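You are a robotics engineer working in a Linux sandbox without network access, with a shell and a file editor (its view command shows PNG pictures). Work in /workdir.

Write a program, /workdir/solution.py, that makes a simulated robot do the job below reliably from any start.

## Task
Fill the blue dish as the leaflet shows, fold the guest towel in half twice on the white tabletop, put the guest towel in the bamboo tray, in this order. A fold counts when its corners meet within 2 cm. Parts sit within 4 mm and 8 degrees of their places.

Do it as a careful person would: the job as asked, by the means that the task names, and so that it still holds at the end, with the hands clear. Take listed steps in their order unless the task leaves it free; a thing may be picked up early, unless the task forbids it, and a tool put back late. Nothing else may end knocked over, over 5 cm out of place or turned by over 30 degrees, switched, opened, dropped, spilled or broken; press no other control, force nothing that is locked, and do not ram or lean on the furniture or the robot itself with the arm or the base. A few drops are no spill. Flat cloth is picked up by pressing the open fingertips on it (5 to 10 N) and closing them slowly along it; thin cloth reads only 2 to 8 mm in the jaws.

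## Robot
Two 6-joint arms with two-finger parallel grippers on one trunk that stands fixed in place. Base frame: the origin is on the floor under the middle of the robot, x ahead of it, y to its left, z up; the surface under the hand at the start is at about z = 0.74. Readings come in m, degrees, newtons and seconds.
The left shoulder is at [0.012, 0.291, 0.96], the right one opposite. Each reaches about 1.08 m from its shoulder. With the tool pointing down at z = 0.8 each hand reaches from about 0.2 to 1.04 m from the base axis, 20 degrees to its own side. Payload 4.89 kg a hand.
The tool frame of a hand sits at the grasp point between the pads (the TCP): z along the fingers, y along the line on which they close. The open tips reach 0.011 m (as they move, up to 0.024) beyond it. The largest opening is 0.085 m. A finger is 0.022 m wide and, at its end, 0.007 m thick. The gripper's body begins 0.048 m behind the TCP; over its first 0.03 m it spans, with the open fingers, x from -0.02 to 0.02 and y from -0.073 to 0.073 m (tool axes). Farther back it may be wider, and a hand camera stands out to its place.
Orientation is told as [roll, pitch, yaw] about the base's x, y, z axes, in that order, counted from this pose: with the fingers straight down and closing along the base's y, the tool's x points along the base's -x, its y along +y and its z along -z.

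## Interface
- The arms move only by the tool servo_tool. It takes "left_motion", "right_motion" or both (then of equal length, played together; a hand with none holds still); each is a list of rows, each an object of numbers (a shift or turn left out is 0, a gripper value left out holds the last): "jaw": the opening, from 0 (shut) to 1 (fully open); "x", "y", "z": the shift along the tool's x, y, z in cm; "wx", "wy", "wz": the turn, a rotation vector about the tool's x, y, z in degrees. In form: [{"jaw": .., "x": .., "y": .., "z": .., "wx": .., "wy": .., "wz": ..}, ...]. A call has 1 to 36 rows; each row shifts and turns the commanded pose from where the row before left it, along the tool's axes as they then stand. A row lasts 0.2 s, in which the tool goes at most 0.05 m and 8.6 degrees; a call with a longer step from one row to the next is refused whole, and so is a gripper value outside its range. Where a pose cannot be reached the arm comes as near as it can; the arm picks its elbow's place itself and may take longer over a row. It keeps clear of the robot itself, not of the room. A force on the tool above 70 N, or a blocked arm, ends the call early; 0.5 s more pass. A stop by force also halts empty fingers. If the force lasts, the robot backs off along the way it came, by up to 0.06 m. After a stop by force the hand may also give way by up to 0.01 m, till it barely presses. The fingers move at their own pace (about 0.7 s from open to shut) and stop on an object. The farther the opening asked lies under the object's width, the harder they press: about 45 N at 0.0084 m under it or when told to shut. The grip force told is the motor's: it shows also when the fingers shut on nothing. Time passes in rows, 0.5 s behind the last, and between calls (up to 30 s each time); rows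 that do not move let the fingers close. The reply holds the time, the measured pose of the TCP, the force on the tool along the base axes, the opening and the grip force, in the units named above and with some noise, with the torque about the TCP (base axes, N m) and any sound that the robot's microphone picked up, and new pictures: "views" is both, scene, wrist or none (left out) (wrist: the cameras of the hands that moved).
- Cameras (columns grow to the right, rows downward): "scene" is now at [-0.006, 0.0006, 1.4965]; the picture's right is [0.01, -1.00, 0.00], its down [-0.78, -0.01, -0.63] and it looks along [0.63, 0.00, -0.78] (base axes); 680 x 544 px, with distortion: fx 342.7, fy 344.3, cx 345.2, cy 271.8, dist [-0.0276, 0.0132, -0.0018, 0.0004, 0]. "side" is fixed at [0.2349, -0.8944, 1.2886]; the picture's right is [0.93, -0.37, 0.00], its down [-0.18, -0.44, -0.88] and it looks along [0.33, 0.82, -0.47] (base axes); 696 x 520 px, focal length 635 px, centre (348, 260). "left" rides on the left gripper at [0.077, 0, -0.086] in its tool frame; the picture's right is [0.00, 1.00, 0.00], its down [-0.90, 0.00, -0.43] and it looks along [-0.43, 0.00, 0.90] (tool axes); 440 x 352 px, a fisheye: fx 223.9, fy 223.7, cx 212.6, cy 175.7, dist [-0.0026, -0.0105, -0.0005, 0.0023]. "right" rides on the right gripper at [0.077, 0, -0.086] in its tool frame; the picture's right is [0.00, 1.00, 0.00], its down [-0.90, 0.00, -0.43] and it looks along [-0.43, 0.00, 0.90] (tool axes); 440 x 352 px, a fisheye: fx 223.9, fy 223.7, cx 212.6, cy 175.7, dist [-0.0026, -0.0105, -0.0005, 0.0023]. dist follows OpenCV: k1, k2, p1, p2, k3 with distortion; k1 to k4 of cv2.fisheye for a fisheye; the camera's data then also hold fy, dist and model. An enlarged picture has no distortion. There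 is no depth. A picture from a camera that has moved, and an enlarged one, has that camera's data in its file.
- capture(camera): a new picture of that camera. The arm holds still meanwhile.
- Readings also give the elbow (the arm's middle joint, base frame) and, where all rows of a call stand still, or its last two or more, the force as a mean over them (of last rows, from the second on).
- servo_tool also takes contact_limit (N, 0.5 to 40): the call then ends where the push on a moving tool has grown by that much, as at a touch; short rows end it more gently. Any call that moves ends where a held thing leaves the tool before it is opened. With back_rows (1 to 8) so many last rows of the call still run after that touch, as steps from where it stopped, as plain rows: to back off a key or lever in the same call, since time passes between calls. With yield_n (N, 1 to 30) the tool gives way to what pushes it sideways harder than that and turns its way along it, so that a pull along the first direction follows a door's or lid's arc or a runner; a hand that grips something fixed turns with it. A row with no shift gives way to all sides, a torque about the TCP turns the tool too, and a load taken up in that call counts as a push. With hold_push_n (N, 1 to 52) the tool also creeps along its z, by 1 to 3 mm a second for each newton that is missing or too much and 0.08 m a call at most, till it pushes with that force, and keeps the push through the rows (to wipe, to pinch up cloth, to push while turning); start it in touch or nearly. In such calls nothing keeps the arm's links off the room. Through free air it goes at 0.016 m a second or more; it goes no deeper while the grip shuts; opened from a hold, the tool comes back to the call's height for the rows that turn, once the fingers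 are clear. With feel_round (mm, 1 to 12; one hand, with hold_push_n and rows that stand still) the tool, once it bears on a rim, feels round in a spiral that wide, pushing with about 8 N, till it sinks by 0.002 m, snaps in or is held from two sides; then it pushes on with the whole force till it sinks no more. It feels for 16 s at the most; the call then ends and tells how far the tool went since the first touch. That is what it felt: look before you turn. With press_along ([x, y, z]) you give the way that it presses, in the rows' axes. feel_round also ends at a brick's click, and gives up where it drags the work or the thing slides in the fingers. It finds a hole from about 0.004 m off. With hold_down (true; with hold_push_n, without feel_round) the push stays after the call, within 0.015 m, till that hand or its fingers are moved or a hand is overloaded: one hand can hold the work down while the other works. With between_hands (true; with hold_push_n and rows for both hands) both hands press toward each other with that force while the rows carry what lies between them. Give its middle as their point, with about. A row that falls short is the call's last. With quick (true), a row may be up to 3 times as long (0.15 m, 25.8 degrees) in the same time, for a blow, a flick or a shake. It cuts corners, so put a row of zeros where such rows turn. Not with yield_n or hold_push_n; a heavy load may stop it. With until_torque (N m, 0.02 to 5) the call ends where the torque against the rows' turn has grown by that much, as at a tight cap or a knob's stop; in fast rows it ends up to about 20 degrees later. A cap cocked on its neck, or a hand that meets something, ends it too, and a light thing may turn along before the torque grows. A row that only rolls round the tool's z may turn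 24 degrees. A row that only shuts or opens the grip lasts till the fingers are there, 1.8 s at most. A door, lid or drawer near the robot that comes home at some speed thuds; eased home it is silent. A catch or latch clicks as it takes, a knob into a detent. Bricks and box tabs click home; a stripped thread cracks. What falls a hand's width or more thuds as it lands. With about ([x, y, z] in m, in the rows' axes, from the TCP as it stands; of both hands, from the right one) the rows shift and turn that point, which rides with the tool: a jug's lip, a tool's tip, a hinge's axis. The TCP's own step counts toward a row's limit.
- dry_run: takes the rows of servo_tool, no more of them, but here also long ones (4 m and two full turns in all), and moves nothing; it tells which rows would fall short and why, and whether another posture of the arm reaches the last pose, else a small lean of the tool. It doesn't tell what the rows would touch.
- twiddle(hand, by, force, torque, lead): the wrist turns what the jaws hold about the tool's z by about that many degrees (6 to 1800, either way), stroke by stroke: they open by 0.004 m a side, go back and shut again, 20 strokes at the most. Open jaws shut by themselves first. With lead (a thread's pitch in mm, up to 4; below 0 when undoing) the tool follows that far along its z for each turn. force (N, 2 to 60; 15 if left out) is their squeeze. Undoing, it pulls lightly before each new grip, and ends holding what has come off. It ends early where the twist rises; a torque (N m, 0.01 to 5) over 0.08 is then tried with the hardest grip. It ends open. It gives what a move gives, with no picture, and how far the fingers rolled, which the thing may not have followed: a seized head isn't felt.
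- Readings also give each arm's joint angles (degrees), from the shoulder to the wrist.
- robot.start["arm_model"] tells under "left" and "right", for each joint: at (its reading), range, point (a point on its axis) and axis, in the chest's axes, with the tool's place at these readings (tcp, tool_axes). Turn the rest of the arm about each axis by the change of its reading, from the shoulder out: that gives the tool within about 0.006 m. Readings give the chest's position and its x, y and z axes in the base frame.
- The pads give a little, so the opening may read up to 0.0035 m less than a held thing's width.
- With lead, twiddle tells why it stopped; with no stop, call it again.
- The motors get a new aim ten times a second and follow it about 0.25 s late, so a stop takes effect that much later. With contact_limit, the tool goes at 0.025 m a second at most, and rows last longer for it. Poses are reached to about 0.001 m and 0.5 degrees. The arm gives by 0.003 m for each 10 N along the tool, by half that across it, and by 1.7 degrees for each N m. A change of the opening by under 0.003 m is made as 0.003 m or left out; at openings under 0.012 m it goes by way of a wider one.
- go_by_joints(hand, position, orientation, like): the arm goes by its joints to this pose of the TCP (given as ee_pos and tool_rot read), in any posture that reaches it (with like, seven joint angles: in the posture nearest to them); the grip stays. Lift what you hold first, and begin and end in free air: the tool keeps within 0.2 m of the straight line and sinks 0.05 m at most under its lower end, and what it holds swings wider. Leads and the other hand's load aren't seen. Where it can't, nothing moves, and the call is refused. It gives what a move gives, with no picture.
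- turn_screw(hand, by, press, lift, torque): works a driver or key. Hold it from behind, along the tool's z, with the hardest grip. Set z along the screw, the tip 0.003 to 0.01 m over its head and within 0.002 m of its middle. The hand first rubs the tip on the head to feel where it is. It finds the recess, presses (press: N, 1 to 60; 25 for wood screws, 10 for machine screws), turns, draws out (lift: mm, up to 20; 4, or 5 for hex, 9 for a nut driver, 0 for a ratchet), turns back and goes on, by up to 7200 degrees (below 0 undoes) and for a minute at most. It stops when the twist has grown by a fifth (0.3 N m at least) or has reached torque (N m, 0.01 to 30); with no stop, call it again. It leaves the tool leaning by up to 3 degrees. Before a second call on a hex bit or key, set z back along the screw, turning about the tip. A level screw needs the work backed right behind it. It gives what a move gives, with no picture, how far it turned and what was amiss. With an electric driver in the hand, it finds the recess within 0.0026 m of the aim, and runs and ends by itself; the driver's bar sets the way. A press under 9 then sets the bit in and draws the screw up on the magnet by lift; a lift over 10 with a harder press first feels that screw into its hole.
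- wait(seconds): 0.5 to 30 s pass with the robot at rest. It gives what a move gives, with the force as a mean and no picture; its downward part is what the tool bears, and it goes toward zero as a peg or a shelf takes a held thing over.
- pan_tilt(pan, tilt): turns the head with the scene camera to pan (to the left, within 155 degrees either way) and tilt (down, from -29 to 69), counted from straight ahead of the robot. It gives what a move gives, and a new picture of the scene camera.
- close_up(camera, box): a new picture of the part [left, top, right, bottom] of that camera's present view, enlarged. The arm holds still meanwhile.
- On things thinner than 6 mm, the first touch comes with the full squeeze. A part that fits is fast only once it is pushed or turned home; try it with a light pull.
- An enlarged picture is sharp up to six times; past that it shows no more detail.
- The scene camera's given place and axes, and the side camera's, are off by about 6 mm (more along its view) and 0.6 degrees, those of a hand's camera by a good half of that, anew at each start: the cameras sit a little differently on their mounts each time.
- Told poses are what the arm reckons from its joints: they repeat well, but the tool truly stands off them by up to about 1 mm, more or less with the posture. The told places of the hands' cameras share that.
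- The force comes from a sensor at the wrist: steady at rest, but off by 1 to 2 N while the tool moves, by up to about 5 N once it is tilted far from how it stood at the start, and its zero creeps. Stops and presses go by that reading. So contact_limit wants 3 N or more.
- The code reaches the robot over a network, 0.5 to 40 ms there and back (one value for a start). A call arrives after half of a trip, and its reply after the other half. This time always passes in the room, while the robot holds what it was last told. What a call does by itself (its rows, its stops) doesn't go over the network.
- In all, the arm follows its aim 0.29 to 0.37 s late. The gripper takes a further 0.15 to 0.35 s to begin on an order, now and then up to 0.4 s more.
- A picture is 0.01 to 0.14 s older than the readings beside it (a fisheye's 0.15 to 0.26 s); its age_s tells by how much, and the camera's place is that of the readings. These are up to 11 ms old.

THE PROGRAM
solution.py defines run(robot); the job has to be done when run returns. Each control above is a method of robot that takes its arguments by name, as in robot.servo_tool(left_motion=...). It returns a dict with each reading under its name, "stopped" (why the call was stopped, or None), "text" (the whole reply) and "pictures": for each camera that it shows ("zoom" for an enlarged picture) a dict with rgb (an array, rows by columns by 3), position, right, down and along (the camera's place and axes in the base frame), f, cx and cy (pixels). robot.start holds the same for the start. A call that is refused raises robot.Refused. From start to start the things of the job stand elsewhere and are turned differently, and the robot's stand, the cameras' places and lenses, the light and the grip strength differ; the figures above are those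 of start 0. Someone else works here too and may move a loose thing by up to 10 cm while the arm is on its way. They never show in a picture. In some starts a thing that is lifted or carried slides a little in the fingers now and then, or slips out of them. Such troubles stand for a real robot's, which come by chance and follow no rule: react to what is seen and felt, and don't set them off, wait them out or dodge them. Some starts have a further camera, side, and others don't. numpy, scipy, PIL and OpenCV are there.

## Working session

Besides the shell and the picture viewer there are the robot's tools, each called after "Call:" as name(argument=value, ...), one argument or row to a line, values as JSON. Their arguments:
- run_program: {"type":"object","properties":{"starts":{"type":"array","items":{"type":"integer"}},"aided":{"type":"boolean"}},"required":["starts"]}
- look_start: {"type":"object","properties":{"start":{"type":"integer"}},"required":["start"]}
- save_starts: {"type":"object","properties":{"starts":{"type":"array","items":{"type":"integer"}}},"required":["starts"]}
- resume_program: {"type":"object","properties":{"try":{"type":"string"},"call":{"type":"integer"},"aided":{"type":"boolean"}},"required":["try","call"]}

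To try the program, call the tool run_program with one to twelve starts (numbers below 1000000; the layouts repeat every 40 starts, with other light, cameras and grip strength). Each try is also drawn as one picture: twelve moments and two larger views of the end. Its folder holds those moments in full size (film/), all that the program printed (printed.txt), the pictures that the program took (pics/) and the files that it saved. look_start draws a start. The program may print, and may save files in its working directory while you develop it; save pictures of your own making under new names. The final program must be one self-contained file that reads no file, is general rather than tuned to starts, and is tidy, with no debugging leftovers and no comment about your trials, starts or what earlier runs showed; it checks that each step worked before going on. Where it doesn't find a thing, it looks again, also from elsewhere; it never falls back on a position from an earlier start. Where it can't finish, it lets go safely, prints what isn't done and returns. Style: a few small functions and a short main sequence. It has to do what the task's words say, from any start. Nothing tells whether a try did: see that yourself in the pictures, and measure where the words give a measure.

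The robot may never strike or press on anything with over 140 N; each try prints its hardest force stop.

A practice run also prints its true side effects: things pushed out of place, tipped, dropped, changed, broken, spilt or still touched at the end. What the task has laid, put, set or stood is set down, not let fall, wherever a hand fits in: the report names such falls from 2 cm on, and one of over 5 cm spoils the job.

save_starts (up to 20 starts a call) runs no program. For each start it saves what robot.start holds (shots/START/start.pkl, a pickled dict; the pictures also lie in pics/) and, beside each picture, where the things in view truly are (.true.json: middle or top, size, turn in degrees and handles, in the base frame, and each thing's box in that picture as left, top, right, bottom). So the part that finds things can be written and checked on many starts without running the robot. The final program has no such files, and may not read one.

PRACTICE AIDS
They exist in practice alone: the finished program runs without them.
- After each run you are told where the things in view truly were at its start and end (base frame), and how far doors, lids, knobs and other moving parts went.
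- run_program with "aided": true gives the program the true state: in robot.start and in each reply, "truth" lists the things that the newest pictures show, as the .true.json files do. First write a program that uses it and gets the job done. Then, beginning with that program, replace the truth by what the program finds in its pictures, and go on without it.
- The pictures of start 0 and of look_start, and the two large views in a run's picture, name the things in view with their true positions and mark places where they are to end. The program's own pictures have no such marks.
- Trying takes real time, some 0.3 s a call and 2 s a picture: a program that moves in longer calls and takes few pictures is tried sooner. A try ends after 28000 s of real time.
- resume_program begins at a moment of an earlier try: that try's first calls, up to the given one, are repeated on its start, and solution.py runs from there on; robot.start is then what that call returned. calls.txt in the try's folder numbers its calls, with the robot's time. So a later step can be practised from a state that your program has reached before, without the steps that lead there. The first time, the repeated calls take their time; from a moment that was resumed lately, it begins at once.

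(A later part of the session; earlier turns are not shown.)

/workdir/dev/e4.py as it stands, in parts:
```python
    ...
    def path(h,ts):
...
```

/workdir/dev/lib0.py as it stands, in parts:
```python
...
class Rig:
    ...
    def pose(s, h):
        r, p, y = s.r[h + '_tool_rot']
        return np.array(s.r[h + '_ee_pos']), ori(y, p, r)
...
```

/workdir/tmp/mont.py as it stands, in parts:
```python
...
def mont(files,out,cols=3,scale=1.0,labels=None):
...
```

View /workdir/tmp/m0.png

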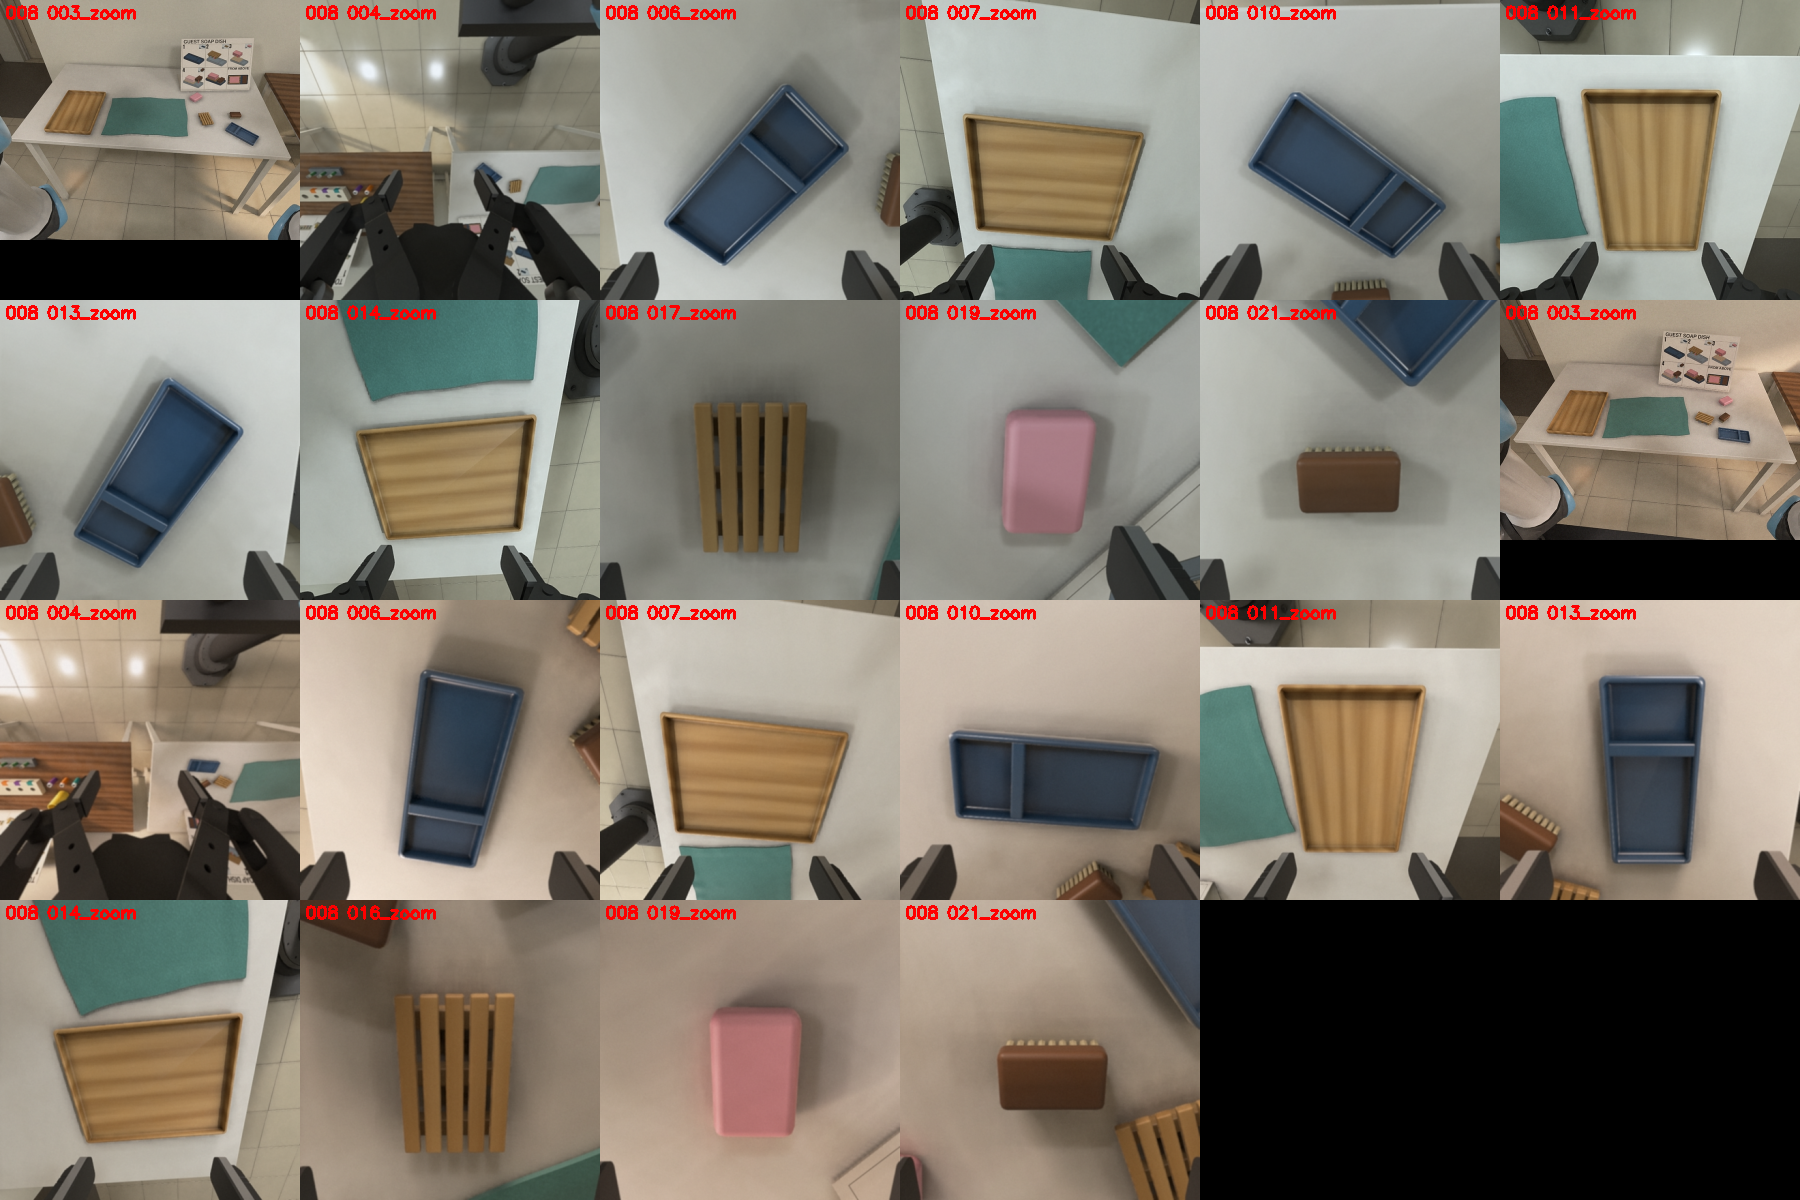

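```bash
cd /workdir; mkdir -p src; cat > src/a_head.py <<'E'
"""Fill the soap dish, fold the guest towel twice and lay it in the bamboo tray."""
from collections import namedtuple

import cv2
import numpy as np
from scipy.optimize import least_squares
from scipy.spatial.transform import Rotation

TABLE = 0.74
UP = np.array([0.0, 0.0, 1.0])


class Failed(Exception):
    """A step could not be done."""


# ---------------------------------------------------------------- geometry

def unit(v):
    return np.asarray(v, float) / np.linalg.norm(v)


def heading(v):
    return np.degrees(np.arctan2(v[1], v[0]))


def direction(yaw):
    return np.array([np.cos(np.radians(yaw)), np.sin(np.radians(yaw)), 0.0])


def turn(axis, degrees):
    return Rotation.from_rotvec(unit(axis) * np.radians(degrees)).as_matrix()


def half_turn(yaw):
    """The same line as yaw, told between -90 and 90 degrees."""
    return (yaw + 90) % 180 - 90


def at(point, height):
    """The point at that height over the table."""
    return np.array([point[0], point[1], TABLE + height])


def box(length, width, low, high, rounding=0.0):
    """Centres of the corner roundings of a box that is given in millimetres."""
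    x, y = length / 2 - rounding, width / 2 - rounding
    return np.array([(i, j, k) for i in (-x, x) for j in (-y, y) for k in (low + rounding, high - rounding)]) / 1000

E
cat > src/b_vision.py <<'E'

# ---------------------------------------------------------------- things

# hues and chroma tell a thing's colour against the table's white; points, swollen by rounding, span its outline.
Thing = namedtuple("Thing", "name hues chroma points rounding")
# A thing's pose: yaw in degrees, lift is the height of its foot over the table.
Pose = namedtuple("Pose", "x y yaw lift", defaults=[0.0])

DISH = Thing("dish", (105, 160), 0.13, box(143, 66.4, 0, 16, 3.5), 0.0035)
DRAINER = Thing("drainer", (-75, -51), 0.22, np.vstack([box(85, 55, 12, 17), box(69, 55, 0, 12)]), 0.0)
SOAP = Thing("soap", (-15, 40), 0.14, box(68, 44, 0, 22, 6), 0.006)
BRUSH = Thing("nailbrush", (-53, -22), 0.18, box(32, 54, 14, 28, 3), 0.003)
TRAY = Thing("tray", (-75, -48), 0.22, box(320, 230, 0, 22, 5), 0.005)
TOWEL = Thing("towel", (165, 205), 0.15, box(277, 421, 0, 5), 0.0)

SIDES = np.array([direction(yaw)[:2] for yaw in range(0, 360, 6)])


def placed(points, pose):
    return np.asarray(points) @ turn(UP, pose.yaw).T + at(pose, pose.lift)


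# ---------------------------------------------------------------- pictures

def project(picture, points):
    """Pixels and depths of points in a picture without distortion."""
    offset = np.asarray(points) - picture["position"]
    depth = offset @ picture["along"]
    plane = np.stack([offset @ picture["right"], offset @ picture["down"]], -1) / depth[..., None]
    return plane * picture["f"] + [picture["cx"], picture["cy"]], depth


def on_level(picture, pixels, height):
    """Where the rays through pixels meet the level at that height over the table."""
    plane = (np.asarray(pixels, float) - [picture["cx"], picture["cy"]]) / picture["f"]
    rays = plane @ np.array([picture["right"], picture["down"]]) + picture["along"]
    return picture["position"] + rays * ((TABLE + height - picture["position"][2]) / rays[..., 2:])


def tints(rgb):
    """Hue and chroma of each pixel against the white of the table."""
    logs = np.log(cv2.GaussianBlur(rgb.astype(np.float32), (0, 0), 1.2) + 4)
    tint = logs[..., [0, 2]] - logs[..., [1]]
    pale = (np.abs(tint - [0.04, -0.08]) < [0.13, 0.17]).all(-1)
    if pale.any():
        tint -= np.median(tint[pale & (logs[..., 1] >= np.median(logs[..., 1][pale]))], 0)
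    return np.degrees(np.arctan2(tint[..., 1], tint[..., 0])), np.hypot(tint[..., 0], tint[..., 1])


def outlines(picture, thing):
    """The outlines, in pixels, of all patches in the thing's colour."""
    hue, chroma = tints(picture["rgb"])
    low, high = thing.hues
    mask = (((hue - low) % 360 < high - low) & (chroma > thing.chroma)).astype(np.uint8)
    mask = cv2.morphologyEx(mask, cv2.MORPH_OPEN, np.ones((3, 3), np.uint8))
    gap = int(0.003 * picture["f"] / (picture["position"][2] - TABLE)) * 2 + 1
    mask = cv2.morphologyEx(mask, cv2.MORPH_CLOSE, np.ones((gap, gap), np.uint8))
    found = cv2.findContours(mask, cv2.RETR_EXTERNAL, cv2.CHAIN_APPROX_NONE)[0]
    return [contour[:, 0] for contour in found if cv2.contourArea(contour) > 40]


def misfit(picture, outline, thing, pose):
    """How far, in millimetres, the outline stands out from the thing's shape on every side."""
    pixels, depth = project(picture, placed(thing.points, pose))
    shape = (pixels @ SIDES.T + (thing.rounding * picture["f"] / depth)[:, None]).max(0)
    return ((outline @ SIDES.T).max(0) - shape) * depth.mean() / picture["f"] * 1000


def fit(picture, outline, thing, lift=0.0):
    """The pose in which the thing best fills the outline, and the mean misfit left."""
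    hull = cv2.convexHull(outline)[:, 0]
    flat = on_level(picture, hull, lift + thing.points[:, 2].mean())[:, :2]
    (x, y), _, yaw = cv2.minAreaRect(flat.astype(np.float32))
    fits = [least_squares(lambda q: misfit(picture, hull, thing, Pose(*q[:3], lift)) - q[3], [x, y, yaw + quarter, 0],
                          x_scale=[0.001, 0.001, 1, 1], loss="soft_l1", f_scale=0.5, max_nfev=30)
            for quarter in (0, 90)]
    best = min(fits, key=lambda result: result.cost)
    return Pose(*best.x[:2], half_turn(best.x[2]), lift), np.abs(best.fun + best.x[3]).mean()


def sightings(picture, thing, lift=0.0):
    """(pose, misfit, outline) for each patch of about the thing's colour and size, the best first."""
    size = np.ptp(thing.points[:, :2], axis=0) + 2 * thing.rounding
    found = []
    for outline in outlines(picture, thing):
        flat = on_level(picture, cv2.convexHull(outline)[:, 0], lift + thing.points[:, 2].mean())
        if 0.5 < cv2.contourArea(flat[:, :2].astype(np.float32)) / size.prod() < 2.5:
            found.append((*fit(picture, outline, thing, lift), outline))
    return sorted(found, key=lambda sighting: sighting[1])


def corrected(picture, error):
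    """The picture with its camera shifted (mm) and turned (degrees) along the camera's own axes."""
    axes = np.array([picture["right"], picture["down"], picture["along"]], float)
    right, down, along = Rotation.from_rotvec(error[3:], degrees=True).as_matrix().T @ axes
    return dict(picture, position=picture["position"] + error[:3] @ axes / 1000, right=right, down=down, along=along)


def mount_error(views, thing, pose):
    """The camera's error on its mount that makes all (picture, outline) views of a thing agree."""
    def misfits(q):
        rest = [misfit(corrected(picture, q[4:]), outline, thing, Pose(*q[:3])) - q[3] for picture, outline in views]
        return np.concatenate([*rest, q[4:] / [4, 4, 4, 0.3, 0.3, 0.3]])
    result = least_squares(misfits, [*pose[:3]] + [0] * 7, x_scale=[0.001, 0.001] + [1] * 8, loss="soft_l1", f_scale=0.7)
    return result.x[4:], np.abs(result.fun[:-6]).mean()


def divider_side(picture, dish):
    """Above 0 if the dish's divider lies ahead of its middle, below 0 if behind."""
    along, across = np.meshgrid(np.arange(-40, 40.1, 0.5), np.arange(-18, 18.1, 1.0))
    pixels = project(picture, placed(np.stack([along, across, 0 * along + 14], -1) / 1000, dish))[0]
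    grey = cv2.remap(picture["rgb"].mean(-1).astype(np.float32), pixels.astype(np.float32), None, cv2.INTER_LINEAR)
    edges = np.abs(np.diff(np.log(np.median(grey, 0) + 4)))
    return edges[-56:].sum() - edges[:56].sum()

E
cat > tmp/t1.py <<'E'
import pickle,glob,time
for f in ['a_head','b_vision']: exec(open(f'/workdir/src/{f}.py').read())
np.set_printoptions(precision=2,suppress=True,linewidth=200)
TH={'guest dish':DISH,'slatted drainer':DRAINER,'guest soap':SOAP,'guest nailbrush':BRUSH,'bamboo tray':TRAY}
def err(p,t,off=0):
    c=t.get('centre',t.get('top')); return '(%.1f %.1f %.1f)'%((p.x-c[0])*1000,(p.y-c[1])*1000,half_turn(p.yaw-t['yaw']+off))
ST={}
for f in sorted(glob.glob('/workdir/runs/008_*/data.pkl')):
    d=pickle.load(open(f,'rb')); T=d['T']; print(f); t0=time.time()
    E={}
    for h,n in [('right','guest dish'),('left','bamboo tray')]:
        V=[];P=[]
        for x in d['D']:
            if x['tag']==n:
                p,m,o=sightings(x['pic'],TH[n])[0]; V.append((x['pic'],cv2.convexHull(o)[:,0])); P.append(p)
        E[h],m=mount_error(V,TH[n],P[0]); print('  ',h,E[h],'%.2f'%m)
    s=''
    for x in d['D']:
        if x['tag'] in TH:
            pic=corrected(x['pic'],E[x['hand']]); n=x['tag']
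            S=sightings(pic,TH[n])
            if not S: s+=' '+n+' NONE'; continue
            p,m,o=S[0]; s+=' %s %s m%.2f b%.2f'%(TH[n].name[:3],err(p,T[n],90*(n=='bamboo tray')),m,misfit(pic,o,TH[n],p).mean())
            if n=='guest dish': s+=' div %.2f'%(divider_side(pic,p)*np.sign(np.cos(np.radians(p.yaw-T[n]['yaw']))))
            hue,ch=tints(pic['rgb']); M=np.zeros(hue.shape,np.uint8); cv2.fillConvexPoly(M,cv2.convexHull(o),1); M=cv2.erode(M,np.ones((9,9)))>0
            ST.setdefault(n,[]).append([*np.percentile(hue[M],[10,50,90]),*np.percentile(ch[M],[10,50,90])])
    print(s)
    pic=[x for x in d['D'] if x['tag']=='table'][0]['pic']
    for n in TH: print('     ',n,[(err(p,T[n],90*(n=='bamboo tray')),round(float(m),1)) for p,m,o in sightings(pic,TH[n])],end='')
    print(time.time()-t0)
for n,v in ST.items(): print(n,np.min(v,0),np.max(v,0))
E
python3 tmp/t1.py
```

```text
/workdir/runs/008_start12/data.pkl
   right [ 1.39 -1.29  5.71 -0.26 -0.09 -0.05] 0.26
   left [-0.15  2.72  3.95 -0.25  0.18  0.06] 0.49
 dis (-0.5 -0.6 -0.2) m1.98 b-1.98 div 2.60 tra (0.0 0.3 0.4) m0.48 b0.13 dis (-0.5 -0.9 -0.4) m1.90 b-1.90 div 1.80 tra (0.2 0.5 0.3) m0.57 b0.49 dis (-0.5 -0.7 -0.1) m1.71 b-1.71 div 2.35 tra (0.3 0.2 0.2) m0.55 b0.30 dra (-1.5 -1.8 -0.4) m1.60 b-1.60 soa (0.7 -0.3 -1.7) m1.02 b-1.02 nai (-2.3 0.3 0.2) m1.46 b-1.46
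      guest dish [('(-21.5 0.8 -0.7)', 4.6), ('(538.9 173.8 64.3)', 5.3), ('(-426.4 765.6 61.3)', 9.0), ('(-440.0 -63.0 -29.5)', 9.6), ('(493.9 13.2 60.3)', 17.4)]      slatted drainer [('(776.7 95.4 33.0)', 5.0), ('(-22.2 6.1 0.7)', 5.1)]      guest soap [('(-26.9 5.5 -1.0)', 1.3), ('(608.7 1.8 27.8)', 2.4), ('(296.1 106.9 53.1)', 3.4), ('(344.7 234.5 26.5)', 4.0), ('(329.5 383.6 30.2)', 9.6)]      guest nailbrush [('(433.8 39.3 62.9)', 2.1), ('(-21.9 4.1 0.0)', 2.6), ('(423.5 -121.7 -73.3)', 3.6), ('(460.3 164.1 86.2)', 5.9)]      bamboo tray [('(-4.3 0.6 -1.0)', 2.6)]0.7512814998626709
/workdir/runs/008_start13/data.pkl
   right [-1.67 -1.66  8.06 -0.21  0.07  0.05] 0.28
   left [-1.69 -5.66  7.97 -0.1   0.3   0.06] 0.62
 dis (0.6 -0.3 0.0) m1.67 b-1.67 div 2.17 tra (0.5 -0.2 -0.1) m1.18 b-1.09 dis (0.8 -0.4 0.2) m1.53 b-1.53 div 1.68 tra (0.1 0.8 -0.2) m0.99 b-0.96 dis (0.7 -0.4 0.1) m1.36 b-1.36 div 2.19 tra (0.9 0.2 -0.4) m1.12 b-1.08 dra (-0.4 -0.3 0.4) m1.29 b-1.29 soa (0.3 0.1 -0.5) m0.33 b-0.20 nai (-1.0 -1.1 -0.1) m1.19 b-1.19
      guest dish [('(-4.5 -20.0 1.3)', 1.5), ('(735.1 282.4 -38.0)', 3.2), ('(-366.8 686.3 -40.1)', 8.5), ('(-363.7 -136.5 51.8)', 10.6), ('(687.3 120.4 -40.0)', 13.3), ('(-36.2 1126.4 -50.1)', 28.2)]      slatted drainer [('(-8.2 -16.7 1.4)', 4.9), ('(680.7 -0.9 -19.1)', 5.7)]      guest soap [('(-7.4 -16.8 -2.5)', 0.7), ('(187.7 26.1 -46.0)', 1.5), ('(528.3 -53.6 -75.6)', 1.6), ('(240.4 159.5 -76.7)', 2.7), ('(229.1 305.1 -81.2)', 6.7)]      guest nailbrush [('(316.5 98.3 -13.9)', 1.9), ('(-9.4 -16.8 0.8)', 3.4), ('(303.8 -62.5 31.0)', 4.9), ('(352.2 223.2 22.3)', 7.6)]      bamboo tray [('(-15.9 -23.3 -0.2)', 5.8)]0.7888691425323486
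/workdir/runs/008_start17/data.pkl
   right [ 1.57 -0.64  4.6  -0.38  0.05  0.05] 0.39
   left [ 0.85 -0.71  5.14 -0.72 -0.1  -0.09] 1.18
 dis (1.2 0.4 -0.2) m1.98 b-1.98 div 2.68 tra (0.8 -1.5 -0.4) m2.32 b-2.31 dis (1.0 -0.5 0.2) m1.98 b-1.98 div 2.34 tra (-2.2 -0.5 0.2) m2.35 b-2.35 dis (0.7 0.4 0.3) m1.68 b-1.68 div 2.49 tra (0.3 0.0 0.0) m2.15 b-2.12 dra (0.4 -1.2 0.1) m1.57 b-1.57 soa (0.9 -0.9 0.4) m0.50 b-0.50 nai (-0.2 -1.0 -0.0) m1.58 b-1.58
      guest dish [('(7.2 -1.0 -1.1)', 2.1), ('(703.6 -3.3 -26.7)', 5.1), ('(-317.2 -32.2 68.7)', 8.7), ('(-314.9 808.0 -22.1)', 9.3)]      slatted drainer [('(6.2 -0.6 -1.0)', 4.7), ('(616.3 28.7 2.7)', 7.0)]      guest soap [('(7.9 -0.6 1.2)', 0.7), ('(518.7 -342.8 -17.5)', 2.4), ('(245.9 -63.1 -14.8)', 3.7), ('(189.2 -188.4 6.4)', 3.8), ('(236.7 91.7 -10.0)', 7.4)]      guest nailbrush [('(293.7 -118.5 31.6)', 2.4), ('(5.2 0.3 0.9)', 3.5), ('(274.8 -281.9 70.2)', 3.8), ('(327.4 5.8 52.0)', 6.0)]      bamboo tray [('(11.0 9.0 -0.0)', 0.7)]0.700711727142334
/workdir/runs/008_start4/data.pkl
   right [-0.55 -3.41  0.6  -0.27 -0.06 -0.02] 0.29
   left [ 3.89  1.    2.65 -0.03  0.03 -0.01] 0.49
 dis (1.0 -0.9 -0.1) m2.01 b-2.01 div 3.29 tra (0.2 -0.7 -0.1) m0.60 b-0.37 dis (1.1 -1.0 0.1) m2.17 b-2.17 div 2.24 tra (0.2 -0.7 0.1) m0.52 b-0.33 dis (1.0 -1.0 0.5) m2.10 b-2.10 div 2.47 tra (0.2 -0.8 0.2) m0.80 b-0.64 dra (1.1 0.6 -0.5) m1.93 b-1.93 soa (2.1 0.4 -0.2) m0.74 b-0.74 nai (-1.8 -2.4 0.6) m1.54 b-1.54
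      guest dish [('(12.9 -8.2 -0.8)', 2.8), ('(781.8 108.7 56.6)', 5.5), ('(-340.4 840.6 53.7)', 9.1), ('(-342.0 17.2 -36.5)', 9.2)]      slatted drainer [('(13.4 -7.4 -0.7)', 4.1), ('(706.1 -145.6 -35.6)', 5.7)]      guest soap [('(15.1 -8.0 -1.6)', 0.7), ('(623.9 -301.7 -52.0)', 2.6), ('(262.3 -175.3 20.7)', 2.6), ('(298.7 -43.4 -48.7)', 3.9), ('(264.7 109.8 -52.9)', 10.8)]      guest nailbrush [('(387.5 90.7 -0.6)', 1.8), ('(9.8 -7.3 1.2)', 3.0), ('(396.9 -75.9 35.1)', 3.9), ('(399.3 219.4 23.1)', 5.7)]      bamboo tray [('(14.2 -1.4 -0.1)', 1.4)]0.7154104709625244
/workdir/runs/008_start5/data.pkl
   right [-0.66 -3.03 -0.71 -0.09  0.01  0.01] 0.29
   left [ 2.29  1.52 -2.93  0.41 -0.11 -0.07] 0.55
 dis (0.0 -0.8 0.9) m1.83 b-1.83 div 2.74 tra (0.6 -0.3 -0.0) m0.87 b-0.79 dis (-0.3 -1.1 1.3) m1.69 b-1.69 div 2.43 tra (-0.4 -0.4 -0.3) m1.00 b-0.99 dis (-0.2 -0.7 1.1) m1.67 b-1.67 div 2.04 tra (0.4 0.2 -0.2) m1.05 b-1.01 dra (-0.1 -0.6 0.3) m1.69 b-1.69 soa (-0.8 0.9 -0.3) m0.54 b-0.54 nai (-1.7 -2.3 0.8) m1.48 b-1.48
      guest dish [('(4.6 -0.9 0.4)', 1.9), ('(712.3 192.2 2.9)', 5.3), ('(-413.4 758.3 -6.4)', 8.4), ('(-117.8 1144.4 -15.0)', 12.9), ('(-389.6 -57.2 79.4)', 14.1), ('(697.9 28.0 2.6)', 16.0)]      slatted drainer [('(0.2 0.2 -0.3)', 5.7), ('(701.9 -128.2 49.2)', 6.6)]      guest soap [('(-1.2 2.9 -2.0)', 0.8), ('(201.7 -254.8 -56.1)', 3.5), ('(557.1 -344.6 -74.7)', 3.8), ('(227.5 -123.3 -77.2)', 4.1), ('(188.7 22.9 -76.0)', 9.8)]      guest nailbrush [('(-1.1 3.4 1.6)', 3.5), ('(331.4 -118.7 69.8)', 4.7), ('(316.6 35.6 31.0)', 5.7), ('(316.3 168.9 52.9)', 6.9), ('(-283.6 19.6 6.9)', 11.9)]      bamboo tray [('(-4.9 -2.5 0.6)', 4.1)]0.7127964496612549
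/workdir/runs/008_start7/data.pkl
   right [ 0.03  1.39  1.7  -0.14 -0.1  -0.04] 0.29
   left [ 3.24  2.02  5.08 -0.01  0.18  0.13] 0.49
 dis (0.9 0.7 -0.7) m1.94 b-1.94 div 3.08 tra (0.6 -0.6 -0.3) m0.81 b-0.70 dis (0.8 0.4 -0.4) m1.81 b-1.81 div 1.98 tra (0.0 -0.6 -0.4) m0.41 b-0.19 dis (0.8 0.7 -0.3) m1.74 b-1.74 div 1.54 tra (0.4 -0.4 -0.4) m0.67 b-0.58 dra (1.5 2.1 -0.5) m1.66 b-1.66 soa (0.9 -0.6 1.0) m1.19 b0.16 nai (1.0 -0.6 0.4) m1.15 b-1.15
      guest dish [('(-2.9 8.9 0.1)', 3.2), ('(740.6 179.0 -10.7)', 5.8), ('(-192.2 70.3 75.3)', 8.7), ('(-191.9 902.1 -14.7)', 9.3), ('(704.2 15.9 -11.2)', 18.3)]      slatted drainer [('(-0.6 10.3 -1.2)', 4.5), ('(542.5 -40.4 -40.9)', 8.7)]      guest soap [('(-3.1 9.6 2.1)', 1.4), ('(641.8 -318.7 -21.1)', 2.6), ('(370.5 -62.2 -18.5)', 3.7), ('(326.1 -189.7 31.0)', 4.8), ('(349.2 90.4 -8.9)', 7.4)]      guest nailbrush [('(334.7 -130.1 12.9)', 2.4), ('(-4.7 11.9 -2.8)', 2.6), ('(356.6 160.6 2.1)', 5.7), ('(571.7 -168.5 -66.5)', 9.5), ('(348.6 48.4 -37.6)', 13.1)]      bamboo tray [('(-0.1 17.0 0.2)', 1.5)]0.7158331871032715
guest dish [127.39 132.86 137.22   0.21   0.28   0.38] [132.64 138.24 142.55   0.32   0.41   0.52]
bamboo tray [-61.19 -59.77 -58.3    0.35   0.41   0.49] [-59.06 -57.1  -54.72   0.43   0.47   0.57]
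slatted drainer [-66.02 -63.75 -58.86   0.3    0.44   0.49] [-62.11 -60.46 -57.35   0.41   0.5    0.55]
guest soap [ 8.79 11.92 16.67  0.15  0.23  0.27] [16.87 19.55 21.33  0.3   0.33  0.35]
guest nailbrush [-45.81 -43.67 -40.3    0.35   0.39   0.43] [-43.76 -41.65 -37.68   0.46   0.52   0.56]
```

```bash
cd /workdir; cat > tmp/t2.py <<'E'
import pickle,glob,time,sys
sys.path.insert(0,'/workdir/tmp'); from mont import mont
for f in ['a_head','b_vision']: exec(open(f'/workdir/src/{f}.py').read())
TH={'guest dish':DISH,'slatted drainer':DRAINER,'guest nailbrush':BRUSH}
ims=[]
d=pickle.load(open('/workdir/runs/008_start4/data.pkl','rb'))
for x in [x for x in d['D'] if x['tag'] in TH][1:2]+[x for x in d['D'] if x['tag'] in TH][3:]:
    pic=x['pic']; p,m,o=sightings(pic,TH[x['tag']])[0]
    im=cv2.resize(pic['rgb'][...,::-1],None,fx=3,fy=3,interpolation=cv2.INTER_CUBIC)
    for q in o[::3]: cv2.circle(im,(int(q[0]*3+1),int(q[1]*3+1)),1,(0,255,255),-1)
    lo=np.maximum(o.min(0)*3-40,0); hi=o.max(0)*3+40
    ims.append(im[lo[1]:hi[1],lo[0]:hi[0]]); print(pic['f'],pic['rgb'].shape,x['box'],pic['cx'],pic['cy'])
    r=int(o[:,1].mean()); c=o[abs(o[:,1]-r)<2,0].min(); print(pic['rgb'][r,c-9:c+6].T)
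mont(ims,'/workdir/tmp/m0.png',3)
E
python3 tmp/t2.py
```

```text
387.8 (440, 440, 3) [109, 49, 315, 244] 221.4 289.1
[[169 170 170 164 161 158 161 166 151 103  87  76  71  66  65]
 [164 164 164 160 156 153 156 163 154 113 103  96  92  86  85]
 [150 151 151 145 143 140 143 154 153 123 120 115 110 104  98]]
547.9 (440, 440, 3) [132, 78, 292, 227] 221.6 287.4
[[148 151 150 149 146 143 143 148 149 143 150 141 142 143 143]
 [139 142 140 139 139 136 136 137 131 116 118 108 108 109 108]
 [123 127 126 124 122 120 120 117 104  82  79  68  68  69  67]]
533.1 (440, 440, 3) [129, 78, 293, 230] 224.7 281.8
[[151 150 147 142 138 136 135 139 123  98  99  95  98  97  99]
 [144 141 138 135 132 130 126 127 105  74  71  65  67  66  68]
 [125 124 120 118 114 113 109 110  87  53  48  43  44  44  45]]
```

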